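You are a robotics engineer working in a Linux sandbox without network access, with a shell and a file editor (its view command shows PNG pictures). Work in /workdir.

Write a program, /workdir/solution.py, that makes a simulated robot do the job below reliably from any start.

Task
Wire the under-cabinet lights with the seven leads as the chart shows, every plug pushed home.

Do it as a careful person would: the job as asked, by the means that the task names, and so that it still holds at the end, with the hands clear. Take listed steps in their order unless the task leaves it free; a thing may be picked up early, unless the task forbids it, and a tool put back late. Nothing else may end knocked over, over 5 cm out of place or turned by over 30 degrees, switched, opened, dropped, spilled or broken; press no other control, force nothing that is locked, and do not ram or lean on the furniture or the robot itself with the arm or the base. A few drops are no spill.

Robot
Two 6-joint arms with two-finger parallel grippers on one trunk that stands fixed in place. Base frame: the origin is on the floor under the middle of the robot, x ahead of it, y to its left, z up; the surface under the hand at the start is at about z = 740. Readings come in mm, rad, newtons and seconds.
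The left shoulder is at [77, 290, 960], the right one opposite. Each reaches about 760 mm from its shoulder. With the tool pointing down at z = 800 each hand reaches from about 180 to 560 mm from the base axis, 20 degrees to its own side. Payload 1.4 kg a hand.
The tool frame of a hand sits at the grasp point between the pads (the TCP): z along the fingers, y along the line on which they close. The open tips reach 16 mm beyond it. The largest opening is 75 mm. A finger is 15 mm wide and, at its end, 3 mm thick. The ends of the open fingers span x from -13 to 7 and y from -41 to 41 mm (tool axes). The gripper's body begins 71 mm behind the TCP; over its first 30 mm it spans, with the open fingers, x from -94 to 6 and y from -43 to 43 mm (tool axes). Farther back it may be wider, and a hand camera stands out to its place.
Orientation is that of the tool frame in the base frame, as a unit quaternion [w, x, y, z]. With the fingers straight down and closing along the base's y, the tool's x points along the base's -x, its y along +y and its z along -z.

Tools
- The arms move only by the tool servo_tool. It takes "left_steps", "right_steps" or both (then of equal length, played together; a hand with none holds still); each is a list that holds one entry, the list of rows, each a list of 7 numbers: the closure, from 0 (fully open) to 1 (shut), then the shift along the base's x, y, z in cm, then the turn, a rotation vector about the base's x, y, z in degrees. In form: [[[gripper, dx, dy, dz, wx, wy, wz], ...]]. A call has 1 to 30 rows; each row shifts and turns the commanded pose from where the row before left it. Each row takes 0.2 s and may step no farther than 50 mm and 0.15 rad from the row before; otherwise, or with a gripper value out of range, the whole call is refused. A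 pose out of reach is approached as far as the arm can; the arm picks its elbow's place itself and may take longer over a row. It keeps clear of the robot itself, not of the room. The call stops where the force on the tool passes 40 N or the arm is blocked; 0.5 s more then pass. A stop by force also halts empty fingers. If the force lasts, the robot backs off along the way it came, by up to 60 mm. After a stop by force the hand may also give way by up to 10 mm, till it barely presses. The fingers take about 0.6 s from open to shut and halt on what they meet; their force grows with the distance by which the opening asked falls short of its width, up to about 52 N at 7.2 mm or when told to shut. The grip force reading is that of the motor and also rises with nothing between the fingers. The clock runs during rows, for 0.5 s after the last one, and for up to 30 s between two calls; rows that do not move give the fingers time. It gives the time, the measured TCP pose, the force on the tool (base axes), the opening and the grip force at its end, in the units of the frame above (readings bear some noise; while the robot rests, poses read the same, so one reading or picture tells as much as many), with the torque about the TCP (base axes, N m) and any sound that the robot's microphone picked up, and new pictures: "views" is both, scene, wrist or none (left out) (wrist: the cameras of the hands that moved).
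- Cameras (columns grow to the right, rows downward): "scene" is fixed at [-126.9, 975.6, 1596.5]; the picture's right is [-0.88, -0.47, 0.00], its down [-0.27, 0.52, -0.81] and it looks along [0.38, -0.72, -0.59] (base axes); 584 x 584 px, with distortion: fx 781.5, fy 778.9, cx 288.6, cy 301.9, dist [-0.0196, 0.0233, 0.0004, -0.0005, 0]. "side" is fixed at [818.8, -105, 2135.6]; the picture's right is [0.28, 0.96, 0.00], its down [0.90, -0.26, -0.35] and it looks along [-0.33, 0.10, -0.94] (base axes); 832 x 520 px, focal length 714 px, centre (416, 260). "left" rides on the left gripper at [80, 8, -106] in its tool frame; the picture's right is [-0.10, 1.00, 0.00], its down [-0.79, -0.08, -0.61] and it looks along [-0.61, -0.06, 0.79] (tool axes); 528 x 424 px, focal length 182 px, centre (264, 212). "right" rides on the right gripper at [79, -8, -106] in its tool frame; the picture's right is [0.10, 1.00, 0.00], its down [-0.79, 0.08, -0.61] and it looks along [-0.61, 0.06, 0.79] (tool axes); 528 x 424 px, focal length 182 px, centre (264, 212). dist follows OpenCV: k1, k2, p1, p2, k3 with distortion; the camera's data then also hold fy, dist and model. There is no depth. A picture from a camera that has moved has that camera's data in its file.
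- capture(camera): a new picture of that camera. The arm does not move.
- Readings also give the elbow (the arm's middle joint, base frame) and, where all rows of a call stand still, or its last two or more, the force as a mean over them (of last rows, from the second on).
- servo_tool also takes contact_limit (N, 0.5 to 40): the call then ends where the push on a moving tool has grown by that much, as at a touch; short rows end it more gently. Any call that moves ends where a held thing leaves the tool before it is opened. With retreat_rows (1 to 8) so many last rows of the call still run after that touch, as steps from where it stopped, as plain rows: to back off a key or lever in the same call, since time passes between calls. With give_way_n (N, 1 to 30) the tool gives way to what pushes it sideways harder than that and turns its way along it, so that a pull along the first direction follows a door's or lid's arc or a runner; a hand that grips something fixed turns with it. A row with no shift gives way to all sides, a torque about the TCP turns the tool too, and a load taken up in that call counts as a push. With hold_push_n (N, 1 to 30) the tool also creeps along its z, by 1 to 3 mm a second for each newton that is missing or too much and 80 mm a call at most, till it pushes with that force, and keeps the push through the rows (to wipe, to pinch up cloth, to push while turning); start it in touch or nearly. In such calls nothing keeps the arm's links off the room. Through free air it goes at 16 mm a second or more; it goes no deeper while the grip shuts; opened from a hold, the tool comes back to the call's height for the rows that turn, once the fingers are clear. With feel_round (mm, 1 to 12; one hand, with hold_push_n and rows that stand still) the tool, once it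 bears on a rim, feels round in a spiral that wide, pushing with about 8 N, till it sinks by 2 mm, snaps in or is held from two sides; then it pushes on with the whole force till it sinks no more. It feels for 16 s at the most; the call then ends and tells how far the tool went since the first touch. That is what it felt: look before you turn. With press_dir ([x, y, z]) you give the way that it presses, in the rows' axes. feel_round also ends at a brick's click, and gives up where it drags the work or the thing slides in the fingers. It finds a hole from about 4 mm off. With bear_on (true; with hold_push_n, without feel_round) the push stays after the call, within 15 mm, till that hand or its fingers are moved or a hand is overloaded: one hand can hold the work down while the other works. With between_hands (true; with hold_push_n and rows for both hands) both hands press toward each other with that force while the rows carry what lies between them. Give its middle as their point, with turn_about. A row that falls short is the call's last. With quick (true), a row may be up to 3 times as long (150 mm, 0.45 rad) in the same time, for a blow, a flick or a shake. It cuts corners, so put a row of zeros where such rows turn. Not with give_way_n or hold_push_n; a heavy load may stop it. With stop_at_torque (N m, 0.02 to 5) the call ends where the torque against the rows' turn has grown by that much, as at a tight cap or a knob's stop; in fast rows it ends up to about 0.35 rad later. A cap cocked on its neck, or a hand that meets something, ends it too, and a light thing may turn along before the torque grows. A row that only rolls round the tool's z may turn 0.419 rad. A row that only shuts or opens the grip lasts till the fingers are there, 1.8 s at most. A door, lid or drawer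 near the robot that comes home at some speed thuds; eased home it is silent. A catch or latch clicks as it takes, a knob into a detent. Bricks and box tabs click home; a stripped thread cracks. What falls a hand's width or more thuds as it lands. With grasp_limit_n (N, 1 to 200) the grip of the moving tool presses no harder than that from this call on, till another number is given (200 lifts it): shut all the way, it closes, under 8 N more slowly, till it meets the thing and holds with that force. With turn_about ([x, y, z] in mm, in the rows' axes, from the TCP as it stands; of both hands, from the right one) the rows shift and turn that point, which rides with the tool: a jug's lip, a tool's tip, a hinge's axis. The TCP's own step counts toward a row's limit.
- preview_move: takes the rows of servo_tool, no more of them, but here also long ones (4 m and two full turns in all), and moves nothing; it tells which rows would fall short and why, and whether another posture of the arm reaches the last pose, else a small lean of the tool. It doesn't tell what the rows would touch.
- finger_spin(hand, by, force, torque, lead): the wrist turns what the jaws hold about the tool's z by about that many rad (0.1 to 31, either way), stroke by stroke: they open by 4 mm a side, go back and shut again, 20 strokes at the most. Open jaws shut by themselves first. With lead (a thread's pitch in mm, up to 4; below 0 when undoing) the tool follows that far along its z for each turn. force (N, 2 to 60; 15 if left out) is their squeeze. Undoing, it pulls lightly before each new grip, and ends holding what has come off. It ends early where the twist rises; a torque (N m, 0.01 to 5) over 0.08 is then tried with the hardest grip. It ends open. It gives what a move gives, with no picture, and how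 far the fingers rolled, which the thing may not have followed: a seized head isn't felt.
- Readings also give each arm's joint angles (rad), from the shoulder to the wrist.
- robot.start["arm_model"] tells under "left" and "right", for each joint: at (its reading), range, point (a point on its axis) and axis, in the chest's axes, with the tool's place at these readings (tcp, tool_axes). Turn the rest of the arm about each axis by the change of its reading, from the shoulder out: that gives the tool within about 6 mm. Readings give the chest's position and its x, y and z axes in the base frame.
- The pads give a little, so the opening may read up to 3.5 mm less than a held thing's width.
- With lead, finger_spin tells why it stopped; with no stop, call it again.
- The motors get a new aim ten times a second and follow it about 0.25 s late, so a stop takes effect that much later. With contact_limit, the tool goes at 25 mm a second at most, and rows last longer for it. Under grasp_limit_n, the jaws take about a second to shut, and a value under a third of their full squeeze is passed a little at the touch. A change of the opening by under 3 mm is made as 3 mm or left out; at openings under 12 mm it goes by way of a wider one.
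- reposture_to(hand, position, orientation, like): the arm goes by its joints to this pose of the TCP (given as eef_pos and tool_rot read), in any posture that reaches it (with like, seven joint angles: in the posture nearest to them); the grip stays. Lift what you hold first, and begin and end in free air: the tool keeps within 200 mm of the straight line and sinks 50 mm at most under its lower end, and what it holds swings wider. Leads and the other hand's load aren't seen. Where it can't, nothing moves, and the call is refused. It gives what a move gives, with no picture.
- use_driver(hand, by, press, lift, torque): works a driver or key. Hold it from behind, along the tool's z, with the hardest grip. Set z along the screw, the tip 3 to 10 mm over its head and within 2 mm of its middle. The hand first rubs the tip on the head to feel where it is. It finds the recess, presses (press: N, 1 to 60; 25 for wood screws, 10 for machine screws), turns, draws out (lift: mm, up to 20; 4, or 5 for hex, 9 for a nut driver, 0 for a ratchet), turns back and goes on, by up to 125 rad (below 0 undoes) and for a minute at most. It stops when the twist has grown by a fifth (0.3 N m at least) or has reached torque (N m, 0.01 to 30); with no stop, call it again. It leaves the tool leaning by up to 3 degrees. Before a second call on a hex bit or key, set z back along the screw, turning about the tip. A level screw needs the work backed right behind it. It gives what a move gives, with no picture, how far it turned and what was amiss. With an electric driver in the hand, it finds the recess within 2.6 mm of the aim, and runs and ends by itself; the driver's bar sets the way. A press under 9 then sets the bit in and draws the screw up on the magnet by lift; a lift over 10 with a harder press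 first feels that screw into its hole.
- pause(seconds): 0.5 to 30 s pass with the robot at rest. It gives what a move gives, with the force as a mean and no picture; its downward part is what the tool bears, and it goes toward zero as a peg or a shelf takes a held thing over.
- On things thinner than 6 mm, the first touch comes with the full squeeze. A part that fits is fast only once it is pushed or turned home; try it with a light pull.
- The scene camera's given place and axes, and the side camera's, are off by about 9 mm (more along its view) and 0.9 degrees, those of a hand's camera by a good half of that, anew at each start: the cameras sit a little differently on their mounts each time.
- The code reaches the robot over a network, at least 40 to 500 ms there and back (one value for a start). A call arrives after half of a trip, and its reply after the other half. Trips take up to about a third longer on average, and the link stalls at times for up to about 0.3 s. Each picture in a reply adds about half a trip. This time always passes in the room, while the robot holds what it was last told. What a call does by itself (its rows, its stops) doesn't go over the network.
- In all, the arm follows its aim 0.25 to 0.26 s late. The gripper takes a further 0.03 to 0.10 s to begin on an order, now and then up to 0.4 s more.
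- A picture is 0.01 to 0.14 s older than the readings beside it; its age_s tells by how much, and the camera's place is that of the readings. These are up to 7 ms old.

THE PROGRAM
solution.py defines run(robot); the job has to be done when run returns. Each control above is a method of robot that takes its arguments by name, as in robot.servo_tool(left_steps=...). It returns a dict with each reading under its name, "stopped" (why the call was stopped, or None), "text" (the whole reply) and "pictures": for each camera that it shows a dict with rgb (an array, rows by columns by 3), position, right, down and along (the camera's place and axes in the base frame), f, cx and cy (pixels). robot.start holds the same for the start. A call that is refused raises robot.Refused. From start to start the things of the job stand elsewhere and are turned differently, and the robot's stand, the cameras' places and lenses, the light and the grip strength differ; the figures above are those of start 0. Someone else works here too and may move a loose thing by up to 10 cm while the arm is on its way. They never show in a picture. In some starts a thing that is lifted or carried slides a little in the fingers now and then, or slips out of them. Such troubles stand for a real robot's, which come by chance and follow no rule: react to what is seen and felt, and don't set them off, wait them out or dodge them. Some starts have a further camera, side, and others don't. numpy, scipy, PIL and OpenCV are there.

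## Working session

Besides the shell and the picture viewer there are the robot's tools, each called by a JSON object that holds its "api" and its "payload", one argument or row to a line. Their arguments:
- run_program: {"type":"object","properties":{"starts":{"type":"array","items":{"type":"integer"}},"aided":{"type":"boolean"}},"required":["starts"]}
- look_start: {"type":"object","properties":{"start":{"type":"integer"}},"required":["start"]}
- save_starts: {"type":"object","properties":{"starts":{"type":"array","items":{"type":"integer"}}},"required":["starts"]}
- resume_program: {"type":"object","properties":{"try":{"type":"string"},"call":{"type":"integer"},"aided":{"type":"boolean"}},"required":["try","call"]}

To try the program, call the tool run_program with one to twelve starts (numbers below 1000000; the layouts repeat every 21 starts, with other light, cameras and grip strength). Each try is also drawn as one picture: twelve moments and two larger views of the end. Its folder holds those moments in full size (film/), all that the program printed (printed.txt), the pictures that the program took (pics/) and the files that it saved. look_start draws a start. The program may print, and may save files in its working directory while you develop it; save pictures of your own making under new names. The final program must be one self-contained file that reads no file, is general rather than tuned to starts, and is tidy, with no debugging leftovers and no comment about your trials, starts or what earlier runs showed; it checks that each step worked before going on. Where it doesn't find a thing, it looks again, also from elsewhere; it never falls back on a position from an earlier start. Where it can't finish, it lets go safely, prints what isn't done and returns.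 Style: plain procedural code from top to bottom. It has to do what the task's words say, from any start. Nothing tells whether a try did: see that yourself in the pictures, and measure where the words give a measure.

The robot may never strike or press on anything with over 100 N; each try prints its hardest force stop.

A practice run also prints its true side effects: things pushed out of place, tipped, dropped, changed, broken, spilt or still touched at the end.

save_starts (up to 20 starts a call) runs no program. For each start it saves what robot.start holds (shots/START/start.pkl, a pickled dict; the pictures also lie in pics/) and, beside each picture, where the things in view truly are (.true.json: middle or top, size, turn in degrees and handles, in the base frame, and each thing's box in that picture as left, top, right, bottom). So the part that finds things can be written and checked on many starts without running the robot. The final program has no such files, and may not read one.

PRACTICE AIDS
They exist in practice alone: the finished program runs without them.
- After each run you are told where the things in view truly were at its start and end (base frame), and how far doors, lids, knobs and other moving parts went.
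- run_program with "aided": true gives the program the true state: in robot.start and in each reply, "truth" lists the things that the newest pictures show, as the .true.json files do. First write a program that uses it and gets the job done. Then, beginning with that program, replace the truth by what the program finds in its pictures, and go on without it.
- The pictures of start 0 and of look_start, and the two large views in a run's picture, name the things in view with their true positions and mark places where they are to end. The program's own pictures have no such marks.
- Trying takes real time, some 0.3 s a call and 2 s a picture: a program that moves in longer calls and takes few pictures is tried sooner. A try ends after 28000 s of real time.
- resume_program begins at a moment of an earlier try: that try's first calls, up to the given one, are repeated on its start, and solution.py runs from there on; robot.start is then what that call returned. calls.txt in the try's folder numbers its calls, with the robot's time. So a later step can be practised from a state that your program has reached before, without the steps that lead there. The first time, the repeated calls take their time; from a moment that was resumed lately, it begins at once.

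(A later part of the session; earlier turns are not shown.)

```bash
cd /workdir && cat src/a_core.py src/c_motion.py
```

```text
"""Wires the under-cabinet lights as the chart shows.

All places are in the batten's frame, in mm: x = 0 on the faces that bear the sockets,
y = 0 at the middle of the hub, z = 0 on the table. Poses are 4 x 4 matrices.
"""
from collections import Counter

import cv2
import numpy as np
from scipy.spatial.transform import Rotation

HANDS = ("left", "right")
SIDE = {"left": 1.0, "right": -1.0}
ARM = {}

# The units on the batten: middle (y), half width, colour.
UNITS = [(354.9, 38.3, "light"), (258.0, 38.3, "light"), (152.1, 53.7, "driver"), (0.0, 83.0, "hub"),
         (-147.0, 33.4, "switch"), (-251.0, 38.3, "light"), (-347.8, 38.3, "light"), (-444.6, 38.3, "light")]
SOCKETS = {"1 IN": 374.9, "1 OUT": 334.9, "2 IN": 278.0, "2 OUT": 238.0, "driver DC": 152.1,
           "hub A": 60.0, "hub DC": 20.0, "hub SWITCH": -20.0, "hub B": -60.0, "touch switch": -147.0,
           "3 IN": -231.0, "3 OUT": -271.0, "4 IN": -327.8, "4 OUT": -367.8, "5 IN": -424.6, "5 OUT": -464.6}
SOCKET_Z = 41.0
# The chart: a lead's colour, its socket on the left and its socket on the right.
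JOINS = [("white", "1 IN", "2 OUT"), ("white", "2 IN", "hub A"), ("black", "driver DC", "hub DC"),
         ("blue", "hub SWITCH", "touch switch"), ("white", "hub B", "3 IN"), ("white", "3 OUT", "4 IN"),
         ("white", "4 OUT", "5 IN")]
TINT = {"light": (200, 198, 192), "hub": (135, 137, 140), "driver": (58, 56, 54), "switch": (50, 100, 175),
        "batten": (115, 85, 55), "table": (205, 190, 160), "label": (230, 230, 230),
        "steel": (160, 158, 150), "lens": (225, 222, 200)}
FOCAL = 181.8
CENTRE = np.array([263.5, 211.5])
CORNER = np.array([527, 423])
FINGER_END = 2.5


# ---------------------------------------------------------------- poses

def pose(place=(0, 0, 0), axes=None):
    matrix = np.eye(4)
    matrix[:3, 3] = place
    if axes is not None:
        matrix[:3, :3] = axes
    return matrix


def spin(vector):
    return cv2.Rodrigues(np.asarray(vector, float))[0]


def spin_of(axes):
    return Rotation.from_matrix(axes).as_rotvec()


def heading_axes(yaw, pitch=0.0, roll=0.0):
    """Axes whose x is turned by yaw and raised by pitch (degrees)."""
    return Rotation.from_euler("ZYX", [yaw, -pitch, roll], degrees=True).as_matrix()


def hand_pose(place, yaw, tilt):
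    """Fingertips at this place, pointing down and leaning forward by tilt."""
    return pose(place, heading_axes(yaw, tilt) @ np.diag([-1.0, 1.0, -1.0]))


def inverse(matrix):
    return pose(-matrix[:3, 3] @ matrix[:3, :3], matrix[:3, :3].T)


def carry_points(matrix, points):
    return np.asarray(points, float) @ matrix[:3, :3].T + matrix[:3, 3]


def nudged(matrix, step):
    """The pose shifted by step[:3] and turned by step[3:] about its own origin."""
    return pose(matrix[:3, 3] + step[:3], spin(step[3:]) @ matrix[:3, :3])


def offset(target, matrix):
    """The step that nudges a pose on to the target."""
    return np.r_[target[:3, 3] - matrix[:3, 3], spin_of(target[:3, :3] @ matrix[:3, :3].T)]


def yaw_of(vector):
    return np.degrees(np.arctan2(vector[1], vector[0]))


def wrap(degrees):
    return (degrees + 180.0) % 360.0 - 180.0


def unit(vectors):
    return vectors / (np.linalg.norm(vectors, axis=-1, keepdims=True) + 1e-9)


def cross_matrix(v):
    return np.array([[0, -v[2], v[1]], [v[2], 0, -v[0]], [-v[1], v[0], 0]])


# ---------------------------------------------------------------- the arms

JOINTS = [0, 1, 3, 4, 5, 6]
# What sets a true camera pose apart from the read one: the place of the arm's base (6), the camera's
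# seat (6), the joints' zeros (6), their sag under load (4) and the play of the first joint (1).
ERROR_MEAN = np.r_[-510, 0, -742, 0, -0.015, 0, np.zeros(12), np.radians([0.05, 0.03, 0.33, 0.85, -0.1])]
ERROR_SPREAD = np.r_[200, 200, 10, 0.008, 0.012, 0.02, [5] * 3, [0.007] * 3,
                     np.radians([0.7, 0.7, 0.7, 2, 2, 4]), np.radians([0.04, 0.06, 0.15, 0.4, 0.05])]
UNMODELLED = np.diag([0.7 ** 2] * 3 + [0.0025 ** 2] * 3)


def chain(hand, angles):
    """Joint axes, points on them and the tool's pose in the base frame."""
    model = ARM[hand]["model"]
    frame, axes, points = pose(ARM[hand]["chest"]), [], []
    for joint, angle in zip(JOINTS, angles):
        axis, point = unit(np.array(model["axis"][joint])), np.array(model["point"][joint])
        axes.append(frame[:3, :3] @ axis)
        points.append(carry_points(frame, point))
        turn = spin(axis * (angle - model["at"][joint]))
        frame = frame @ pose(point - turn @ point, turn)
    tool = pose(model["tcp"], Rotation.from_matrix(np.transpose(model["tool_axes"])).as_matrix())
    return np.array(axes), np.array(points), frame @ tool


def joints_for(hand, tool, angles=None):
    """Joint angles that come nearest to a pose in the base frame, and whether they reach it with some room to spare.
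    The elbow stays well bent, since a stretched arm tends to swing."""
    limits = np.array(ARM[hand]["model"]["range"])[JOINTS]
    low, high = limits[:, 0] + 0.04, limits[:, 1] - 0.04
    low[2], high[3] = 0.9, 1.35
    if angles is None:
        angles = [-SIDE[hand] * np.arctan2(tool[1, 3] - 300 * SIDE[hand], tool[0, 3] - 60), 0.6, 1.6, 0.6, 1.57, 0]
    angles = np.array(angles, float)
    scale = np.array([1, 1, 1, 70, 70, 70.0])
    for _ in range(25):
        axes, points, now = chain(hand, angles)
        miss = offset(tool, now) * scale
        slope = np.c_[np.cross(axes, now[:3, 3] - points), axes].T * scale[:, None]
        pull = slope.T @ miss
        slope[:, ((angles <= low) & (pull < 0)) | ((angles >= high) & (pull > 0))] = 0
        step = np.linalg.solve(slope.T @ slope + 4 * np.eye(6), slope.T @ miss)
        angles = np.clip(angles + step / max(1.0, 2 * np.abs(step).max()), low, high)
        if np.abs(step).max() < 3e-4:
            break
    return angles, np.linalg.norm(miss) < 0.3


def posture(hand, angles, tool, swing):
    """All that the error model needs to know of a posture."""
    axes, points, _ = chain(hand, angles)
    masses = [(1, 0.9, (points[1] + points[2]) / 2), (2, 1.0, (points[2] + points[3]) / 2),
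              (3, 0.45, (points[3] + points[4]) / 2), (4, 0.4, points[5]), (5, 0.6, points[5] + 50 * tool[:3, 2])]
    bend = np.c_[np.eye(6), np.zeros((6, 5))]
    for joint in range(1, 5):
        lever = sum(mass * (place - points[joint]) for link, mass, place in masses if link >= joint) / 1000
        bend[joint, 5 + joint] = 9.81 * (axes[joint][1] * lever[0] - axes[joint][0] * lever[1])
    bend[0, 10] = swing
    return {"axes": axes, "points": points, "bend": bend, "tool": tool}


def true_camera(hand, state):
    """The camera's pose in the batten's frame, and its slope with respect to the arm's errors."""
    errors = ARM[hand]["errors"]
    base = nudged(np.eye(4), errors[:6])
    frame = base
    for axis, point, angle in zip(state["axes"], state["points"], state["bend"] @ errors[12:]):
        turn = spin(axis * angle)
        frame = frame @ pose(point - turn @ point, turn)
    camera = frame @ state["tool"] @ ARM[hand]["mount"] @ nudged(np.eye(4), errors[6:12])
    axes, points = state["axes"] @ base[:3, :3].T, carry_points(base, state["points"])
    slope = np.zeros((6, len(errors)))
    slope[:, :6] = np.eye(6)
    slope[:3, 3:6] = -cross_matrix(camera[:3, 3] - base[:3, 3])
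    slope[:3, 6:9] = slope[3:, 9:12] = camera[:3, :3]
    slope[:, 12:] = np.c_[np.cross(axes, camera[:3, 3] - points), axes].T @ state["bend"]
    return camera, slope


def calibrate(hand):
    """Fits the arm's errors to the sightings of the batten so far; those that fit badly count less."""
    arm = ARM[hand]
    for _ in range(2 if len(arm["sightings"]) > 6 else 4):
        weight = np.diag(ERROR_SPREAD ** -2.0)
        pull = weight @ (ERROR_MEAN - arm["errors"])
        for state, seen, spread in arm["sightings"][:12] + arm["sightings"][12:][-50:]:
            camera, slope = true_camera(hand, state)
            miss, trust = offset(seen, camera), np.linalg.inv(spread + UNMODELLED)
            if len(arm["sightings"]) > 4:
                trust = trust / (1 + miss @ trust @ miss / 40)
            weight += slope.T @ trust @ slope
            pull += slope.T @ trust @ miss
        arm["doubt"] = np.linalg.inv(weight)
        arm["errors"] = arm["errors"] + arm["doubt"] @ pull


def camera_at(hand, state):
    """The modelled camera pose, set right by the latest sighting if that was near by."""
    camera = true_camera(hand, state)[0]
    near, rest = ARM[hand]["rest"]
    apart = offset(camera, near) / [90, 90, 90, 0.4, 0.4, 0.4]
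    return camera @ nudged(np.eye(4), rest * np.exp(-apart @ apart))


def tips(hand):
    """Where the fingertips truly are."""
    return camera_at(hand, ARM[hand]["state"]) @ ARM[hand]["tips"]


def reading_for(hand, target):
    """The tool pose that is read when the fingertips are at the target, its joint angles, and if it's in reach.
    If it isn't, they are those of the nearest pose that is."""
    arm = ARM[hand]
    base = nudged(np.eye(4), arm["errors"][:6])
    tool, angles = inverse(base) @ target @ inverse(arm["mount"] @ arm["tips"]), None
    for _ in range(3):
        angles, within = joints_for(hand, tool, angles)
        swing = np.sign(angles[0] - arm["angles"][0]) if abs(angles[0] - arm["angles"][0]) > 0.006 else arm["swing"]
        tool = tool @ inverse(camera_at(hand, posture(hand, angles, tool, swing)) @ arm["tips"]) @ target
    return tool if within else chain(hand, angles)[2], angles, within


def take_readings(reply):
    for hand in HANDS:
        arm = ARM[hand]
        w, x, y, z = reply[hand + "_tool_rot"]
        arm["tool"] = pose(reply[hand + "_eef_pos"], Rotation.from_quat([x, y, z, w]).as_matrix())
        angles = np.array(reply[hand + "_joint angles"])[JOINTS]
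        if abs(angles[0] - arm.get("angles", angles)[0]) > 0.005:
            arm["swing"] = np.sign(angles[0] - arm["angles"][0])
        arm["angles"] = angles
        arm["state"] = posture(hand, angles, arm["tool"], arm["swing"])
        arm["gap"] = reply[hand + "_finger_gap"]
        arm["snapped"] |= "snap" in reply.get("text", "").partition("heard")[2]


def set_up_arms(start):
    for hand in HANDS:
        ARM[hand] = {"model": start["arm_model"][hand], "chest": np.array(start["chest position"]), "swing": 0.0,
                     "errors": ERROR_MEAN.copy(), "doubt": np.diag(ERROR_SPREAD ** 2), "sightings": [],
                     "rest": (np.eye(4), np.zeros(6)), "closure": 0.0, "held": None, "snapped": False}
    take_readings(start)
    for hand in HANDS:
        arm, picture = ARM[hand], start["pictures"][hand]
        axes = Rotation.from_matrix(np.transpose([picture["right"], picture["down"], picture["along"]])).as_matrix()
        arm["mount"] = inverse(arm["tool"]) @ pose(picture["position"], axes)
        arm["tips"] = inverse(arm["mount"]) @ pose([7.4, 0, 13.5])
        arm["aim"] = arm["tool"]


# ---------------------------------------------------------------- moving and looking

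CLEAR_HEIGHT = 75.0
MOST_LAG = 24.0


def play(robot, paths, pace=40.0, rest=0, pictures=False, **options):
    """Runs the hands along their lists of base-frame poses, all in one call if it holds them.
    Pictures are taken once the hands have come to rest."""
    rows = {}
    for hand, path in paths.items():
        arm, rows[hand] = ARM[hand], []
        for aim in path:
            step = offset(aim, arm["aim"])
            count = int(np.ceil(max(np.linalg.norm(step[:3]) / pace, np.linalg.norm(step[3:]) / 0.13, 0.1)))
            rows[hand] += [[arm["closure"], *step[:3] / count / 10, *np.degrees(step[3:]) / count]] * count
            arm["aim"] = aim
    length = max(map(len, rows.values())) + rest + 4 * pictures
    for hand in rows:
        rows[hand] += [[ARM[hand]["closure"], 0, 0, 0, 0, 0, 0]] * (length - len(rows[hand]))
    for first in range(0, length, 30):
        steps = {hand + "_steps": [np.array(rows[hand][first:first + 30], float).tolist()] for hand in rows}
        if pictures and first + 30 >= length:
            steps["views"] = "wrist"
        reply = robot.servo_tool(**steps, **options)
        take_readings(reply)
        reply = dict(reply, stopped=reply["stopped"] or "out of reach" in reply["text"])
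        if reply["stopped"]:
            take_readings(robot.pause(seconds=1.0))
            for hand in rows:
                ARM[hand]["aim"] = ARM[hand]["tool"]
            break
    lag = max(np.linalg.norm(offset(ARM[hand]["aim"], ARM[hand]["tool"])[:3]) for hand in rows)
    return dict(reply, arrived=not reply["stopped"] and lag < MOST_LAG)


def move(robot, hand, *targets, **options):
    """Moves the fingertips through these poses."""
    return play(robot, {hand: [reading_for(hand, target)[0] for target in targets]}, **options)


def settle(robot, hand, target, within, tries=2):
    """Steers out what the joints' friction leaves of a move; gives the distance that remains."""
    arm = ARM[hand]
    for _ in range(tries):
        miss = offset(reading_for(hand, target)[0], arm["tool"])
        if np.linalg.norm(miss[:3]) < within and np.linalg.norm(miss[3:]) < 0.012:
            break
        if not play(robot, {hand: [nudged(arm["aim"], miss)]})["arrived"]:
            break
    return np.linalg.norm(offset(target, tips(hand))[:3])


def creep(robot, hand, targets, **options):
    """Goes on through poses that lie in a line, a call each. While no joint turns back, friction holds
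    the hand behind its aim by much the same amount, which is learned on the way and added.
    Gives up where something else holds the hand back."""
    arm, lags = ARM[hand], []
    for target in targets:
        lags.append(offset(arm["aim"], arm["tool"]))
        if np.linalg.norm((lags[-1] - lags[0])[:3]) > 7:
            return False
        if play(robot, {hand: [nudged(reading_for(hand, target)[0], np.mean(lags[-3:], 0))]}, **options)["stopped"]:
            return False
    return True


def set_gap(hand, gap):
    ARM[hand]["closure"] = float(np.clip(1 - gap / 75.0, 0, 1))


def view_from(robot, hand, reply=None):
    if reply is None or reply["stopped"] or hand not in (reply.get("pictures") or {}):
        play(robot, {hand: [ARM[hand]["aim"]]}, rest=1)
        reply = robot.capture(camera=hand)
    return new_view(hand, reply["pictures"][hand])


def look(robot, hand, reply, held=None):
    """The reply's view from this hand; it is taken again if the batten in it isn't where it should be.
    What a held plug covers is left out."""
    for source in (reply, None):
        view = view_from(robot, hand, source)
        if held is not None:
            corners = project(inverse(ARM[hand]["tips"]), carry_points(held, CORE * [1.4, 1.7, 1.7]))
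            cv2.fillConvexPoly(view["clear"], cv2.convexHull(np.rint(corners).astype(np.int32)), 0)
        place_view(view)
        if not view["doubtful"]:
            break
    return view


def from_base(hand, place):
    return carry_points(nudged(np.eye(4), ARM[hand]["errors"][:6]), place)


def shifted(matrix, x=0.0, y=0.0, z=0.0):
    return pose([x, y, z]) @ matrix


def yaw_and_tilt(hand, target):
    """The yaw of a fingertip pose, counted without a jump within the wrist's range, and its tilt."""
    straight = yaw_of(target[:3, 3] - from_base(hand, [60, 300 * SIDE[hand], 0]))
    yaw = straight + wrap(yaw_of(target[:3, 1]) - 90 - straight)
    return yaw, np.degrees(np.arctan2(target[:3, 2] @ heading_axes(yaw)[:, 0], -target[2, 2]))


def route(hand, target, height=CLEAR_HEIGHT):
    """Fingertip poses that lead up, across and down to the target."""
    now = tips(hand)
    first, last = (np.r_[matrix[:3, 3], yaw_and_tilt(hand, matrix)] for matrix in (now, target))
    if np.linalg.norm((last - first)[[0, 1, 3]]) < 25:
        return [target]
    first[2], last[2] = max(first[2], height), max(last[2], height)
    count = int(np.ceil(max(np.linalg.norm((last - first)[:3]) / 160, abs(last[3] - first[3]) / 45)))
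    path = [hand_pose(stage[:3], *stage[3:]) for stage in np.linspace(first, last, count + 1)]
    return path[int(now[2, 3] > height - 10):len(path) - int(target[2, 3] >= height)] + [target]


def travel(robot, targets, height=CLEAR_HEIGHT, **options):
    """Takes each of these hands to its target, over what lies on the table."""
    return play(robot, {hand: [reading_for(hand, stage)[0] for stage in route(hand, target, height)]
                        for hand, target in targets.items()}, **options)


def parking(hand):
    return hand_pose([*from_base(hand, [330, 430 * SIDE[hand], 0])[:2], 150], 0, 0)


def reachable(hand, target):
    """Whether the hand gets to this pose and to just above it, clear of the batten."""
    if np.linalg.norm(target[:2, 3] - from_base(hand, [60, 300 * SIDE[hand], 0])[:2]) > 650:
        return False
    camera = (target @ inverse(ARM[hand]["tips"]))[:3, 3]
    ends = [(-12, 15, 3), (0, 16, 0)], [(-98, 28, -78), (0, 42, -80)]
    outline = np.linspace(*ends, 12).reshape(-1, 3)
    gripper = carry_points(target, np.vstack([outline, outline * [1, -1, 1]]))
    if (camera[0] > -70 and camera[2] < 95) or camera[2] < 42 or np.any((gripper[:, 0] > -1) & (gripper[:, 2] < 64)):
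        return False
    return reading_for(hand, target)[2] and reading_for(hand, shifted(target, z=35))[2]
```

```bash
cd /workdir && cat src/e_handling.py
```

```text
# ---------------------------------------------------------------- looking over the table

def find_batten(robot):
    """Looks at the batten from several poses, which also tells how each arm's readings err."""
    views = {hand: [] for hand in HANDS}
    poses = [(380, 130, 900, 0, 10), (330, 300, 900, 0, -5), (400, 400, 860, 15, 25), (400, 200, 850, -20, 35),
             (330, 330, 930, -30, 0), (360, 160, 880, -10, 15), (380, 260, 860, 20, 20), (300, 200, 900, 0, 20)]
    for x, y, z, yaw, tilt in poses * 2:
        reply = play(robot, {hand: [hand_pose([x, SIDE[hand] * y, z], SIDE[hand] * yaw, tilt)] for hand in HANDS},
                     pictures=True)
        for hand in HANDS:
            views[hand].append(view_from(robot, hand, reply))
            (place_view if ARM[hand]["sightings"] else first_sighting)(views[hand][-1])
        if all(len(ARM[hand]["sightings"]) >= 5 for hand in HANDS):
            if all([measure_fingertips(hand, views[hand]) for hand in HANDS]):
                return True
    return False


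def viewpoint(hand, place, tilt):
    """A fingertip pose that puts the camera at or near this place, with this tilt or as little more as it takes."""
    inward = unit(np.r_[(from_base(hand, [60, 300 * SIDE[hand], 0]) - place)[:2], 0])
    for back in range(0, 200, 25):
        for more in range(0, 11 - tilt, 10):
            target = hand_pose([0, 0, 0], 0, tilt + more)
            target[:3, 3] = place + back * inward - (target @ inverse(ARM[hand]["tips"]))[:3, 3]
            if reading_for(hand, target)[2]:
                return target
    return parking(hand)


def survey(robot, turn):
    """Pictures of the whole table from both hands; each turn takes them from slightly other places.
    In free air it also shows how far the hands' aims have strayed from where they come to rest."""
    middle = from_base("left", [400, 0, 740])[1]
    rows = {"left": np.linspace(460, middle + 10, 7), "right": np.linspace(middle - 10, -555, 7)}
    stray = np.random.default_rng(turn).uniform(-15, 15, (7, 2))
    order = range(7)
    if sum(abs(tips(hand)[1, 3] - rows[hand][0]) - abs(tips(hand)[1, 3] - rows[hand][-1]) for hand in HANDS) > 0:
        order = reversed(order)
    views, lags = [], []
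    for hand in HANDS:
        set_gap(hand, 13)
    for index in order:
        x, tilt = ((-125, -10), (-225, -20), (-140, 0))[(index + turn) % 3]
        places = {hand: np.r_[stray[index] + [x, rows[hand][index]], 220] for hand in HANDS}
        reply = travel(robot, {hand: viewpoint(hand, places[hand], tilt) for hand in HANDS}, pictures=True)
        lags = [] if reply["stopped"] else lags + [[offset(ARM[hand]["tool"], ARM[hand]["aim"]) for hand in HANDS]]
        views += [look(robot, hand, reply) for hand in HANDS]
    for hand, lag in zip(HANDS, np.median(lags, 0) if len(lags) > 2 else ()):
        ARM[hand]["aim"] = nudged(ARM[hand]["aim"], lag)
    return [view for view in views if not view["doubtful"]]


# ---------------------------------------------------------------- taking a plug up and laying it down

ON_TABLE = np.diag(np.r_[2, 2, 0.5, 0.03, 0.02, 0.07] ** 2)
TOP_EDGES = ((-11.0, 6.2), (10.6, 6.6))
FAILED_GRIPS = []


def failures_at(plug):
    """How often grips have lately failed at this plug's place."""
    return sum(grip["weight"] for grip in FAILED_GRIPS if np.linalg.norm(grip["place"] - plug["pose"][:3, 3]) < 15)


def note_failure(at, weight=1.0):
    FAILED_GRIPS.append({"place": at[:3, 3], "weight": weight})


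def grip_pose(plug, grip):
    """Where the fingertips go to take this plug."""
    unrolled = pose(plug[:3, 3], heading_axes(yaw_of(plug[:3, 0]), np.degrees(np.arcsin(plug[2, 0]))))
    return unrolled @ hand_pose([grip["shift"], 0, grip["height"] - BODY[2]], grip["flip"], grip["tilt"])


def holds_plug(hand, on_edge=True):
    """Whether the opening is that of a plug; one that its twisted cable has rolled on to an edge is wider."""
    return 11.5 < ARM[hand]["gap"] < (19.8 if on_edge else 14.6)


def let_go(robot, hand, gap=26):
    """Opens the fingers where they are and lifts them clear."""
    set_gap(hand, gap)
    play(robot, {hand: [ARM[hand]["tool"]]}, rest=1)
    now = tips(hand)
    move(robot, hand, shifted(now @ pose([0, 0, -12]), z=max(25, CLEAR_HEIGHT - 10 - now[2, 3])))


def hover(robot, hand, target, gap, **options):
    """Brings the open hand above this pose, and the other one out of its way."""
    other = HANDS[hand == "left"]
    set_gap(hand, gap)
    return travel(robot, {hand: shifted(target, z=32), other: parking(other)}, **options)


def close_at(robot, hand, target):
    """Goes down to this pose and shuts the fingers there; tells whether it has, or something was in the way."""
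    move(robot, hand, shifted(target, z=16))
    if settle(robot, hand, shifted(target, z=13), 2.0) > 7:
        return False
    play(robot, {hand: [nudged(ARM[hand]["aim"], offset(target, tips(hand)))]}, pace=8)
    if settle(robot, hand, target, 1.2) > 7:
        return False
    set_gap(hand, 0)
    play(robot, {hand: [ARM[hand]["aim"]]}, rest=2)
    return True


def take_up(robot, hand, plug, grip):
    """Grips a lying plug and notes its pose in the fingertips' frame; tells whether it is held. A grip that is
    too wide may hold a cable as well, so it counts only at the second go and with nothing seen near by."""
    on_edge = grip["room"] > 2 and failures_at(plug) > 0.5
    reply = hover(robot, hand, grip_pose(plug["pose"], grip), grip["gap"], pictures=True)
    for source in (reply, None):
        lying, share = fit_plug([look(robot, hand, source)], plug["pose"], ON_TABLE, plug["colour"], (4, 3, 2, 2))
        if share > 0.3:
            break
    if not (reply["arrived"] and share > 0.3 and close_at(robot, hand, grip_pose(lying, grip))
            and holds_plug(hand, on_edge)):
        let_go(robot, hand, max(grip["gap"], ARM[hand]["gap"] + 6))
        return False
    held = inverse(tips(hand)) @ lying
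    axis = unit(held[:3, 0] * [1, 0, 1])
    across = np.array([0, np.sign(held[1, 1]), 0])
    ARM[hand]["held"] = pose(held[:3, 3] * [1, 0, 1], np.c_[axis, across, np.cross(axis, across)])
    return True


def hand_for(hand, plug):
    """Where the fingertips are when the plug that they hold is at this pose."""
    return plug @ inverse(ARM[hand]["held"])


def lay_down(robot, hand, place):
    """Lays the held plug on the table at this pose, coming in pin first so that its cable trails."""
    target = hand_for(hand, place)
    if travel(robot, {hand: shifted(target, *(-30 * place[:2, 0]), 30)}, 60, pace=25)["arrived"]:
        move(robot, hand, shifted(target, z=8), shifted(target, z=-1), pace=15)


def within_reach(hand, place, yaw, tilt):
    """The fingertips at this place, with this tilt or as little more as it takes; None if none reaches it."""
    poses = (hand_pose(place, yaw, more) for more in np.arange(tilt, 91, 10))
    return next((target for target in poses if reading_for(hand, target)[2]), None)


def laying_path(hand, colour, tilt, landing, goal):
    """Fingertip poses that let a hanging lead down with its free plug at the landing, and then go on toward the goal."""
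    high, x, y = CABLE_LENGTH[colour] + 95, landing[0] + 50, landing[1]
    stages = [((x, y, high), 45), ((x, y, high - 55), 35), ((x - 30, y, high - 150), 15),
              ((x - 30, (y + goal[1]) / 2, 180), 0), (((x - 30 + goal[0]) / 2, goal[1], 120), -15)]
    path = [within_reach(hand, place, 0, tilt + more) for place, more in stages]
    return None if any(stage is None for stage in path) else path


def lift_out(robot, hand, path):
    """Lifts the held lead till it hangs free of all others, and lays it out anew on top of them.
    Where it catches on the way up, it is let down again."""
    now = tips(hand)
    yaw, tilt = yaw_and_tilt(hand, now)
    rise = [within_reach(hand, (-130, now[1, 3], z), part * yaw, tilt + more)
            for z, part, more in ((200, 0.6, 10), (310, 0.3, 25), (path[0][2, 3], 0, 45))]
    rise = [shifted(now, z=65)] + [stage for stage in rise if stage is not None]
    if not (move(robot, hand, *rise, pace=24, contact_limit=22)["arrived"]
            and move(robot, hand, path[0], pace=24, rest=3)["arrived"]):
        travel(robot, {hand: shifted(now, z=65)}, pace=20)
        return False
    return move(robot, hand, *path[1:], pace=18)["arrived"]


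def fit_held_plug(view, fingers, held):
    """The plug's pose in the fingertips' frame as this view shows it. It may have slid or swivelled between
    the pads, which shows in the rear and front edges of its top face."""
    lift, pitch = (part.reshape(-1, 1) for part in np.meshgrid(np.arange(-4, 4.1, 0.2), np.arange(-24, 24.1, 0.5)))
    cos, sin, edges, steps = np.cos(np.radians(pitch)), np.sin(np.radians(pitch)), [], []
    for x, z in TOP_EDGES:
        points = np.stack(np.broadcast_arrays(x * cos - z * sin, [-4, -3, -2, 2, 3, 4], x * sin + z * cos + lift), -1)
        edges.append(project(view["camera"], carry_points(fingers @ held, points)))
        before, after = (sample(view["image"], edges[-1] + [0, way], cv2.INTER_CUBIC).mean(1) for way in (-0.5, 0.5))
        steps.append(np.log((np.maximum(after, 0) + 10) / (np.maximum(before, 0) + 10)))
    rear, front = (edge.mean(1) for edge in edges)
    shows = (front[:, 1] > rear[:, 1] + 2.5) & (on_level(view["camera"], front + [0, 3], 0.0)[:, 0] < 0)
    score = np.log((np.maximum(-steps[0].mean(1), 0) + 0.04) * (np.linalg.norm(steps[1], axis=1) * shows + 0.07))
    best = np.argmax(score - 0.25 * np.log((1 + (lift / 0.8) ** 2) * (1 + (pitch / 2.5) ** 2))[:, 0])
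    return held @ pose([0, 0, lift[best, 0]], heading_axes(0, pitch[best, 0]))


def check_hold(robot, hand, socket):
    """Looks at the held plug against the bare table and notes how it lies in the fingers now.
    Tells whether it can be pushed home like that."""
    targets = [hand_for(hand, pose([x, SOCKETS[socket], z], heading_axes(0, pitch)))
               for x, z, pitch in ((-130, 56, -30), (-160, 52, -25), (-180, 48, -18), (-180, 44, -10))]
    target = next((target for target in targets if reading_for(hand, target)[2]), targets[-1])
    reply = travel(robot, {hand: target}, 60, pace=25, pictures=True)
    if not reply["arrived"] or not holds_plug(hand):
        return False
    view = look(robot, hand, reply)
    ARM[hand]["held"] = fit_held_plug(view, tips(hand), ARM[hand]["held"])
    home = hand_for(hand, pose([SEATED_X, SOCKETS[socket], SOCKET_Z]))
    return 24 < yaw_and_tilt(hand, home)[1] < 53 and reading_for(hand, home)[2]


# ---------------------------------------------------------------- pushing a plug home

STIFFNESS = np.array([80, 80, 80, 10, 10, 10.0])
# Where the pin is aimed, in turn: aside of the socket's middle and above it.
AIMS = [(0, 1.3), (0, 1.3), (0, 3.2), (0, 1.3), (2.2, 1.3), (-2.2, 1.3), (0, 1.3), (0, -1.2), (0, 4.8)]
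# The push (N) that sets the pin in, and those that follow with the first grip and with each new one.
FIRST_PUSH = 14
PUSHES = [(17, 21, 23), (21, 24), (25, 28)]
MISSES = Counter()


def press(robot, hand, target, forces):
    """Pushes along x with each force in turn (N). The joints are soft, so each is told to go beyond its
    place by just as much as it yields under that force: the hand then neither tips nor climbs."""
    angles = reading_for(hand, target)[1]
    axes, points, tool = chain(hand, angles)
    yielding = np.cross(axes, carry_points(tool, [7.4, 0, 13.5]) + [0, 0, 4] - points)[:, 0] / 1000 / STIFFNESS
    return play(robot, {hand: [chain(hand, angles + force * yielding)[2] for force in forces]}, pace=45)


def swell(force):
    """Forces that rise to this one, stay about it for a moment and fall off again."""
    rise = list(np.linspace(0, force, int(np.ceil(abs(force) / 3.9)) + 1))
    return rise[1:] + [0.92 * force, force] + rise[-2::-1]


def pin_end(hand, colour, socket):
    """Where the end of the held plug's pin is, from the middle of the socket's mouth."""
    return carry_points(tips(hand) @ ARM[hand]["held"], [PIN_END[colour], 0, 0]) - [0, SOCKETS[socket], SOCKET_Z]


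def pin_is_in(hand, colour, socket):
    depth, *aside = pin_end(hand, colour, socket)
    return holds_plug(hand) and (ARM[hand]["snapped"] or (depth > -2.5 and np.linalg.norm(aside) < 6))


def start_pin(robot, hand, colour, socket, mouth):
    """Sets the pin into the mouth of the socket; tells whether the socket holds it against a light pull."""
    reply = move(robot, hand, shifted(mouth, -56, 0, 5), shifted(mouth, -42), pace=12, pictures=True)
    look(robot, hand, reply, ARM[hand]["held"])
    if not (reply["arrived"] and holds_plug(hand)):
        return False
    move(robot, hand, shifted(mouth, -24), pace=6)
    if not creep(robot, hand, [shifted(mouth, x) for x in (-16, -10, -4, 6)], pace=3.0):
        return False
    depth, *aside = offset(tips(hand), mouth)[:3]
    if np.linalg.norm(aside) > 3.5 and depth < 0:
        return False
    press(robot, hand, shifted(mouth, 2), swell(FIRST_PUSH) + [-2.5, -2.5])
    return pin_is_in(hand, colour, socket)


def stays_in(robot, hand, home):
    """Tries the plug with a light pull."""
    before = tips(hand)[0, 3]
    press(robot, hand, home, [-2, -4, -4, -4])
    firm = holds_plug(hand) and tips(hand)[0, 3] > before - 5
    press(robot, hand, home, [0])
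    return firm


def grip_anew(robot, hand, socket):
    """Takes a plug that stands in its socket by its rear. That rids it of any slant that makes it bind,
    and the fingers can't meet the unit before it is home."""
    plug = pose([SEATED_X - 3.5, SOCKETS[socket], SOCKET_Z])
    tilt = np.clip(yaw_and_tilt(hand, tips(hand))[1], 30, 45)
    target = grip_pose(plug, {"shift": -6, "height": 4, "flip": 0, "tilt": tilt})
    set_gap(hand, ARM[hand]["gap"] + 9)
    play(robot, {hand: [ARM[hand]["aim"]]}, rest=1)
    settle(robot, hand, target, 1.0, 3)
    set_gap(hand, 0)
    play(robot, {hand: [ARM[hand]["aim"]]}, rest=2)
    ARM[hand]["held"] = inverse(tips(hand)) @ plug
    return shifted(tips(hand), 3.5)


def push_home(robot, hand, colour, socket, home):
    """Pushes harder and harder till the plug snaps in, and once more, since the snap comes just short of the end.
    Tells whether it is in and holds."""
    needed = FIRST_PUSH
    for count, forces in enumerate(PUSHES[:2 + min(MISSES[socket], 1)]):
        if count:
            if not (stays_in(robot, hand, home) and pin_is_in(hand, colour, socket)):
                return False
            home = grip_anew(robot, hand, socket)
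        for force in forces:
            if not ARM[hand]["snapped"] and pin_is_in(hand, colour, socket):
                press(robot, hand, home, swell(force))
                needed = force
        if ARM[hand]["snapped"] or not pin_is_in(hand, colour, socket):
            break
    if not (ARM[hand]["snapped"] and holds_plug(hand)):
        return False
    press(robot, hand, home, swell(np.clip(needed + 3, 20, 25)))
    return stays_in(robot, hand, home)


def plug_in(robot, hand, colour, socket):
    """Takes the held plug to its socket and pushes it home. Where that fails, the plug is clear of the socket."""
    for _ in range(3):
        if not check_hold(robot, hand, socket):
            return False
        (aside, above), ARM[hand]["snapped"] = AIMS[MISSES[socket] % len(AIMS)], False
        mouth = hand_for(hand, pose([-PIN_END[colour], SOCKETS[socket] + aside, SOCKET_Z + above]))
        if start_pin(robot, hand, colour, socket, mouth):
            if push_home(robot, hand, colour, socket, shifted(mouth, PIN_END[colour] + SEATED_X)):
                return True
            if pin_is_in(hand, colour, socket):
                press(robot, hand, shifted(mouth, -12), swell(-14))
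        MISSES[socket] += 1
        if not holds_plug(hand):
            return False
        move(robot, hand, shifted(tips(hand), -25, 0, 20))
    return False
```

```bash
cd /workdir && cat src/f_plan.py
```

```text
# ---------------------------------------------------------------- how to take a plug, and where to lay it

TILTS = (35, 40, 30, 45)
LEAST_ROOM = -2.5
DETOURS = Counter()


def cable_points(path):
    return np.linspace(path[:-1], path[1:], 3, endpoint=False).reshape(-1, 3)


def obstacles(leads, plugs):
    """Balls (x, y, z, radius) that stand for these leads' cables and these plugs, seated ones with a margin."""
    balls, along = [np.zeros((0, 4))], np.arange(-22, 23, 2.0)
    for points in [cable_points(lead["path"]) for lead in leads if lead["path"] is not None]:
        balls.append(np.c_[points, np.full(len(points), 2.0)])
    for plug in plugs:
        radii = np.where(np.abs(along) < 8, 7.5, 3.5) + 4 * bool(plug["socket"])
        balls.append(np.c_[carry_points(plug["pose"], np.outer(along, [1, 0, 0])), radii])
    return np.vstack(balls)


def without(things, *these):
    return [thing for thing in things if not any(thing is this for this in these)]


def clearance(balls, place):
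    """How free the table is round this place, from 0 to 45; plugs and raised cables count from farther off."""
    apart = np.linalg.norm(balls[:, :2] - place[:2], axis=1)
    return np.min(np.where(balls[:, 2] + balls[:, 3] > 9, apart, 25 + apart), initial=45)


def room_for(plug, grip, balls):
    """By how much the fingers miss what lies round the plug (mm; below 0 where they'd meet or pinch it)."""
    target = grip_pose(plug, grip)
    along, across, up = ((balls[:, :3] - target[:3, 3]) @ heading_axes(yaw_of(plug[:3, 0]) + grip["flip"])).T
    radius, above = balls[:, 3], np.maximum(up, 0)
    behind = -along - 2 - above * np.tan(np.radians(grip["tilt"]))
    ahead = along - 6 - above * np.tan(np.radians(48 - grip["tilt"]))
    beside = np.abs(across) - grip["gap"] / 2 - 3 - 0.3 * above
    return np.min(np.max([behind, ahead, beside, -up], 0) - radius, initial=4.0)


def best_grip(plug, balls, tilt, flip=0, shifts=(-5, -7, -3)):
    """The grip at this tilt that leaves the fingers most room. It lies toward the plug's rear,
    since the fingers would otherwise meet the unit before the plug is home."""
    balls = balls[np.linalg.norm(balls[:, :2] - plug[:2, 3], axis=1) < 70]
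    grips = [{"tilt": tilt, "flip": flip, "shift": shift, "height": height, "gap": gap}
             for shift in shifts for height in (3, 6.5) for gap in (27, 21)]
    for grip in grips:
        grip["room"] = room_for(plug, grip, balls)
        grip["worth"] = grip["room"] - 0.4 * abs(grip["shift"] - shifts[0]) - 0.45 * (grip["height"] - 3) \
            - 0.15 * (27 - grip["gap"])
    return max(grips, key=lambda grip: grip["worth"])


def direct_way(plug, socket, balls):
    """A hand and a grip with which a plug at this pose goes straight to the socket; None if there is none."""
    for hand in sorted(HANDS, key=lambda hand: SIDE[hand] * (from_base(hand, [500, 0, 740])[1] - SOCKETS[socket])):
        for tilt in TILTS:
            if reading_for(hand, hand_pose([0, SOCKETS[socket], SOCKET_Z - 4], 0, tilt))[2]:
                grip = best_grip(plug, balls, tilt)
                if grip["room"] > LEAST_ROOM and reachable(hand, grip_pose(plug, grip)):
                    return hand, grip
    return None


def any_ways(plug, balls):
    """All hands and grips that take a plug at this pose, the best first."""
    ways = []
    for tilt, flip in ((35, 0), (20, 0), (0, 0), (0, 180), (20, 180), (35, 180)):
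        grip = best_grip(plug, balls, tilt, flip, (-2, 2, -6, 6))
        ways += [(hand, grip) for hand in HANDS if grip["room"] > LEAST_ROOM and reachable(hand, grip_pose(plug, grip))]
    return sorted(ways, key=lambda way: -min(way[1]["room"], 1))


def handy(place, socket, spread):
    """Whether a plug goes straight to the socket from here, even if it lies turned by this much."""
    return all(direct_way(place @ pose(axes=heading_axes(turn)), socket, np.zeros((0, 4))) for turn in (spread, -spread))


def resting_place(job, ways, balls):
    """One of these ways, and a free place where it can lay the plug down, to go to its socket from there.
    A plug that its cable keeps turning away is laid turned the other way."""
    plug, partner, aim, places = job["plug"], job["partner"], SOCKETS[job["socket"]], []
    against = -np.sign(yaw_of(plug["pose"][:3, 0])) * 25 * (DETOURS[job["socket"]] % 3)
    for x in (-85, -110, -135, -160):
        for y in np.arange(min(plug["pose"][1, 3], aim) - 100, max(plug["pose"][1, 3], aim) + 100, 20):
            for yaw in (0, 25, -25, 50, -50):
                place = pose([x, y, BODY[2]], heading_axes(yaw))
                if not job["tethered"] or span(place, partner["pose"]) < CABLE_LENGTH[plug["colour"]] - 60:
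                    cost = 0.02 * abs(y - aim) + 0.02 * abs(x + 110) + 0.06 * abs(yaw - against)
                    places.append((cost - 0.5 * clearance(balls, place[:3, 3]), place))
    for _, place in sorted(places, key=lambda entry: entry[0]):
        way = next((way for way in ways if reachable(way[0], grip_pose(place, way[1]))), None)
        if way and handy(place, job["socket"], 20):
            return way, place
    return None, None


def landing_for(job, way, goal, balls):
    """Where to let down the free plug of a lead that is carried to this goal, and the hand's path for that."""
    aim, options = SOCKETS[job["other socket"]], []
    for x in (-115, -140, -165):
        for aside in np.r_[30:151:15, -30:-151:-15]:
            landing = pose([x, goal[1] + aside, BODY[2]], heading_axes(np.sign(aside) * 45))
            cost = 0.04 * abs(landing[1, 3] - aim) + 0.15 * abs(abs(aside) - 70) - 0.05 * x
            cost -= clearance(balls, landing[:3, 3])
            options.append((cost + 25 * (aside * (aim - SOCKETS[job["socket"]]) < 0), landing))
    options.sort(key=lambda option: option[0])
    for choosy in (True, False):
        for _, landing in options[:12] if choosy else options:
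            path = laying_path(way[0], job["plug"]["colour"], way[1]["tilt"], landing[:2, 3], goal)
            if path and (not choosy or handy(landing, job["other socket"], 15)):
                return landing, path
    return None, None


def siding_for(hand, colour, tilt, balls):
    """A free place beyond the last socket on this hand's side, where a lead is out of the way of all joins.
    Gives the poses for its two plugs and the hand's path, or None."""
    first = 450 if hand == "left" else -500
    for beyond in (0, 30, 60):
        for near, far in ((0, 75), (75, 0)):
            place = pose([-100, first + SIDE[hand] * (beyond + near), BODY[2]])
            turned = heading_axes(SIDE[hand] * 0.6 * (far - near))
            landing = pose([-115, first + SIDE[hand] * (beyond + far), BODY[2]], turned)
            if min(clearance(balls, at[:3, 3]) for at in (place, landing)) > 40:
                path = laying_path(hand, colour, tilt, landing[:2, 3], place[:2, 3])
                if path and reachable(hand, hand_pose(place[:3, 3], 0, tilt)):
                    return place, landing, path
    return None


# ---------------------------------------------------------------- what to do next

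def under_loop(join, plug):
    """How likely it is that the loop of this join, once it is made, lies on this plug."""
    left, right, (x, y, _) = SOCKETS[join[1]], SOCKETS[join[2]], plug["pose"][:3, 3]
    depth = 38 + (CABLE_LENGTH[join[0]] - 0.6 * (left - right)) / 2.1
    return ramp(y, right - 40, right - 10) * ramp(-y, -left - 40, -left - 10) * ramp(x, -depth - 50, -depth - 10)


def lies_ready(scene, lead, partner, socket, other):
    """Whether one plug of this lead gets to the socket without dragging the other or passing it, which would
    coil the cable, and without hooking a finished lead."""
    finished = [done for done in scene["leads"] if all(plug["socket"] for plug in done["plugs"])]
    if lead["path"] is None or (partner["pose"][1, 3] - SOCKETS[socket]) * np.sign(SOCKETS[other] - SOCKETS[socket]) < 0:
        return False
    own, loops = obstacles([lead], lead["plugs"]), obstacles(finished, [])
    apart = np.min(np.linalg.norm(own[::2, None, :2] - loops[None, ::2, :2], axis=2), initial=np.inf)
    slack = CABLE_LENGTH[lead["colour"]] - span(partner["pose"], pose([SEATED_X, SOCKETS[socket], SOCKET_Z]))
    return apart > 6 and slack > 130


def half_done():
    """For each join with one plug in: the socket that has it and the one that waits."""
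    return [(first, second) for join in JOINS for first, second in (join[1:], join[:0:-1])
            if first in TAKEN and second not in TAKEN]


def finishing_jobs(scene):
    """The free plugs of leads whose other plug is in, as far as the cables between them can be told for sure."""
    jobs, waiting = [], dict(half_done())
    for lead in scene["leads"]:
        sure = lead["margin"] > 8 and (lead["cost"] < 80 or scene["complete"][lead["colour"]])
        for plug, partner in (lead["plugs"], lead["plugs"][::-1]):
            if sure and partner["socket"] in waiting:
                jobs.append({"plug": plug, "partner": partner, "lead": lead, "socket": waiting[partner["socket"]],
                             "tethered": True, "lift": False, "burden": 0.0})
    return jobs


def loose_leads(scene):
    """The leads with no plug in, from left to right; a plug whose partner doesn't show stands for a lead."""
    leads = [lead for lead in scene["leads"] if not any(plug["socket"] for plug in lead["plugs"])]
    single = without(scene["plugs"], *[plug for lead in scene["leads"] for plug in lead["plugs"]])
    leads += [{"colour": plug["colour"], "plugs": [plug, plug], "path": None} for plug in single if not plug["socket"]]
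    return sorted(leads, key=lambda lead: -sum(plug["pose"][1, 3] for plug in lead["plugs"]))


def opening_jobs(scene, colour):
    """The plugs of this colour that could begin a join. Leads go to the joins in the order in which they lie."""
    jobs, loose = [], loose_leads(scene)
    joins = [join for join in JOINS if join[0] == colour and join[1] not in TAKEN]
    made = [join for join in JOINS if join[1] in TAKEN]
    leads = [lead for lead in loose if lead["colour"] == colour]
    for rank, lead in enumerate(leads if joins else ()):
        plugs = sorted(lead["plugs"], key=lambda plug: -plug["pose"][1, 3])
        ways = {join: SOCKETS[join[1]] + SOCKETS[join[2]] - sum(plug["pose"][1, 3] for plug in plugs) for join in joins}
        join = joins[rank] if len(leads) == len(joins) else min(joins, key=lambda join: abs(ways[join]))
        cover = [(max(under_loop(join, plug) for plug in other["plugs"]), other) for other in without(loose, lead)]
        burial = sum(share * (2.5 if other["colour"] == "black" else 5) for share, other in cover)
        for end, side in ((0, 0), (1, 1), (0, 1), (1, 0)):
            plug, partner, socket, other = plugs[end], plugs[1 - end], join[1 + side], join[2 - side]
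            lift = end != side or not lies_ready(scene, lead, partner, socket, other)
            burden = burial + 3 * (lead["path"] is None) + 0.6 * lift + 0.3 * (end != side)
            burden += 0.4 * ((ways[join] > 0) == bool(side)) + 1.0 * (not handy(plug["pose"], socket, 0))
            burden += 1.5 * max([under_loop(done, plug) for done in made], default=0)
            jobs.append({"plug": plug, "partner": partner, "lead": lead, "socket": socket, "other socket": other,
                         "tethered": False, "lift": lift, "burden": burden,
                         "buries": [other for share, other in cover if share > 0.4]})
    return jobs


def ranked(scene, jobs):
    """These jobs, the most promising first."""
    for job in jobs:
        job["balls"] = obstacles(scene["leads"], without(scene["plugs"], job["plug"])) - [0, 0, 0, scene["brushing"]]
        job["others"] = obstacles(without(scene["leads"], job["lead"]), without(scene["plugs"], job["plug"], job["partner"]))
        room = best_grip(job["plug"]["pose"], job["balls"], TILTS[0])["room"]
        job["burden"] += 2 * ramp(-room, -2, 2) + 2 * failures_at(job["plug"])
    return sorted(jobs, key=lambda job: job["burden"])


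def open_jobs(scene):
    """What could be done now. A lead that is begun is finished before the next, and the leads
    that a join would bury are set aside before it."""
    if half_done():
        return ranked(scene, finishing_jobs(scene))
    jobs = []
    for job in ranked(scene, [job for colour in COLOURS for job in opening_jobs(scene, colour)]):
        jobs += ranked(scene, [{"plug": plug, "partner": partner, "lead": lead, "socket": None, "burden": 0.0}
                               for lead in job["buries"] if DETOURS["aside"] < 5
                               for plug, partner in (lead["plugs"], lead["plugs"][::-1])])
        jobs.append(job)
    return jobs


def set_aside(robot, job):
    """Lays a lead beyond the end of the batten; False if there is no way to begin."""
    plug = job["plug"]
    for hand, grip in sorted(any_ways(plug["pose"], job["balls"]), key=lambda way: SIDE[way[0]] * plug["pose"][1, 3] < 0):
        siding = not grip["flip"] and siding_for(hand, plug["colour"], grip["tilt"], job["others"])
        if siding:
            if take_up(robot, hand, plug, grip):
                DETOURS["aside"] += 1
                if lift_out(robot, hand, siding[2]):
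                    plug["pose"], job["partner"]["pose"] = siding[:2]
                if holds_plug(hand):
                    lay_down(robot, hand, plug["pose"])
                let_go(robot, hand)
            else:
                note_failure(plug["pose"])
            return True
    return False


def work_on(robot, job):
    """Plugs one plug in, or brings it to where that can be done; False if there is no way to begin."""
    plug, socket = job["plug"], job["socket"]
    if failures_at(plug) > 1.4:
        return False
    if socket is None:
        return set_aside(robot, job)
    way, place = direct_way(plug["pose"], socket, job["balls"]), None
    if way is None:
        way, place = resting_place(job, any_ways(plug["pose"], job["balls"]), job["others" if job["lift"] else "balls"])
    if way is None:
        return False
    hand, grip = way
    if not take_up(robot, hand, plug, grip):
        note_failure(plug["pose"])
        return True
    if job["lift"] and not grip["flip"]:
        landing, path = landing_for(job, way, (-85, SOCKETS[socket]) if place is None else place[:2, 3], job["others"])
        if path and lift_out(robot, hand, path):
            job["partner"]["pose"] = landing
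            job["balls"] = np.vstack([job["others"], obstacles([], [job["partner"]])])
        elif path:
            note_failure(plug["pose"], 2.5)
            place = plug["pose"]
    if place is None and plug_in(robot, hand, plug["colour"], socket):
        TAKEN[socket] = plug["colour"]
        plug.update(seated_plug(socket))
    elif holds_plug(hand):
        if place is None:
            place = resting_place(job, [way], job["balls"])[1]
        else:
            DETOURS[socket] += 1
        plug["pose"] = plug["pose"] if place is None else place
        lay_down(robot, hand, plug["pose"])
    let_go(robot, hand)
    return True


def cable_grips(scene, plug):
    """Places near its free end to take this plug's cable, the best first, and what lies about apart from it."""
    whole, seated = CABLE_LENGTH[plug["colour"]], bool(plug["socket"])
    first, last = (int(length / STRIDE) for length in ((whole - 150, whole - 45) if seated else (18, 150)))
    path = path_to(search_cable(cable_costs(scene["volume"], plug["colour"]), plug["pose"], last + 1), 0)
    balls = obstacles(scene["leads"], without(scene["plugs"], plug))
    own = np.linalg.norm(balls[:, None, :2] - cable_points(path)[:, :2], axis=2).min(1) < 3.5
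    balls, grips = balls[~own | (balls[:, 3] > 2)], []
    for index in range(first, last + 1):
        heading = yaw_of((path[index + 1] - path[index - 1]) * (1 if seated else -1))
        spot, free = {"pose": pose(path[index], heading_axes(heading))}, abs(whole * seated - index * STRIDE)
        for tilt, flip in ((15, 0), (0, 0), (0, 180), (15, 180)) if path[index, 0] > TABLE_EDGE + 10 else ():
            grip = {"tilt": tilt, "flip": flip, "shift": 0, "height": 5, "gap": 20, "free": free, "heading": heading}
            grip["worth"] = room_for(spot["pose"], grip, balls) - 0.03 * free - 0.01 * flip - 4 * failures_at(spot) \
                - 0.1 * path[index, 2]
            grips += [dict(grip, hand=hand, target=grip_pose(spot["pose"], grip)) for hand in HANDS]
    return sorted(grips, key=lambda grip: -grip["worth"]), balls


def drawing_path(grip, seat, balls):
    """Fingertip poses that lift a cable and bring it down on the way to the table's edge, so that its free plug
    trails into the open. They don't tug at a plug that is in its seat. None if there are none."""
    hand, target, free = grip["hand"], grip["target"], grip["free"]
    aim = SOCKETS[dict(half_done())[seat]] if seat else target[1, 3]
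    yaw, height = yaw_and_tilt(hand, target)[0], min(70 + free, 150)
    for y in sorted(aim + np.arange(-80, 81, 20), key=lambda y: 0.05 * abs(y - aim) - clearance(balls, [-110, y])):
        places = np.array([(min(target[0, 3], -60), target[1, 3], height), (-110, y, height),
                           (max(-140 - free, -255), y, 14)])
        if seat:
            tail, reach = carry_points(seated_plug(seat)["pose"], TAIL), CABLE_LENGTH[TAKEN[seat]] - free - 25
            places = tail + (places - tail) * np.minimum(1, reach / np.linalg.norm(places - tail, axis=1, keepdims=True))
        for turn in (grip["heading"], grip["heading"] / 2, 0):
            stages = [within_reach(hand, place, yaw - part * turn, 10) for place, part in zip(places, (0, 1, 1))]
            if all(stage is not None and reachable(hand, stage) for stage in stages):
                return stages
    return None


def draw_out(robot, scene, plug, seat):
    """Takes this plug's cable by a free stretch, to bring a plug that can't be seen or gripped into the open.
    A lead with no plug in a seat is set aside if there is room. False if there is no way to begin."""
    grips, balls = cable_grips(scene, plug)
    for grip in grips:
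        hand, target = grip["hand"], grip["target"]
        stages = reachable(hand, target) and drawing_path(grip, seat, balls)
        if stages:
            note_failure(target)
            siding = not seat and siding_for(hand, plug["colour"], 15, balls)
            if hover(robot, hand, target, 20)["arrived"] and close_at(robot, hand, target) and 1 < ARM[hand]["gap"] < 8:
                if siding:
                    lift_out(robot, hand, siding[2] + [hand_pose([-190, siding[0][1, 3], 14], 0, 0)])
                else:
                    move(robot, hand, shifted(target, z=40), *stages, pace=18, contact_limit=22)
            let_go(robot, hand)
            return True
    return False


def wire_up(robot):
    """Looks over the table and does the next job, till all plugs are in or nothing helps any more.
    Where nothing can be done, it looks again and then shifts the lead by its cable."""
    views, leads, idle, most, latest = [], [], False, 0, 0
    for turn in range(100):
        views = survey(robot, turn) + (views[:14] if idle else [])
        scene = read_scene(views, leads)
        leads = scene["leads"]
        if len(TAKEN) > most:
            most, latest = len(TAKEN), turn
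        if len(TAKEN) == 2 * len(JOINS) or turn > latest + 20:
            return
        for grip in FAILED_GRIPS:
            grip["weight"] *= 0.85
        scene["brushing"] = 4.0 * (turn > latest + 5)
        jobs = open_jobs(scene)
        stuck = [(job["plug"], job["partner"]["socket"]) for job in jobs]
        stuck += [(seated_plug(seat), seat) for seat, _ in half_done()]
        busy = any(work_on(robot, job) for job in jobs)
        idle = not (busy or (idle and any(draw_out(robot, scene, *end) for end in stuck)))


def run(robot):
    set_up_arms(robot.start)
    for record in (TAKEN, MISSES, FAILED_GRIPS, DETOURS):
        record.clear()
    if not find_batten(robot):
        print("Not done: the batten with the lights wasn't found; no lead is plugged in.")
        return
    wire_up(robot)
    travel(robot, {hand: parking(hand) for hand in HANDS})
    for colour, first, second in JOINS:
        if first not in TAKEN or second not in TAKEN:
            print(f"Not done: the {colour} lead from {first} to {second}.")
```

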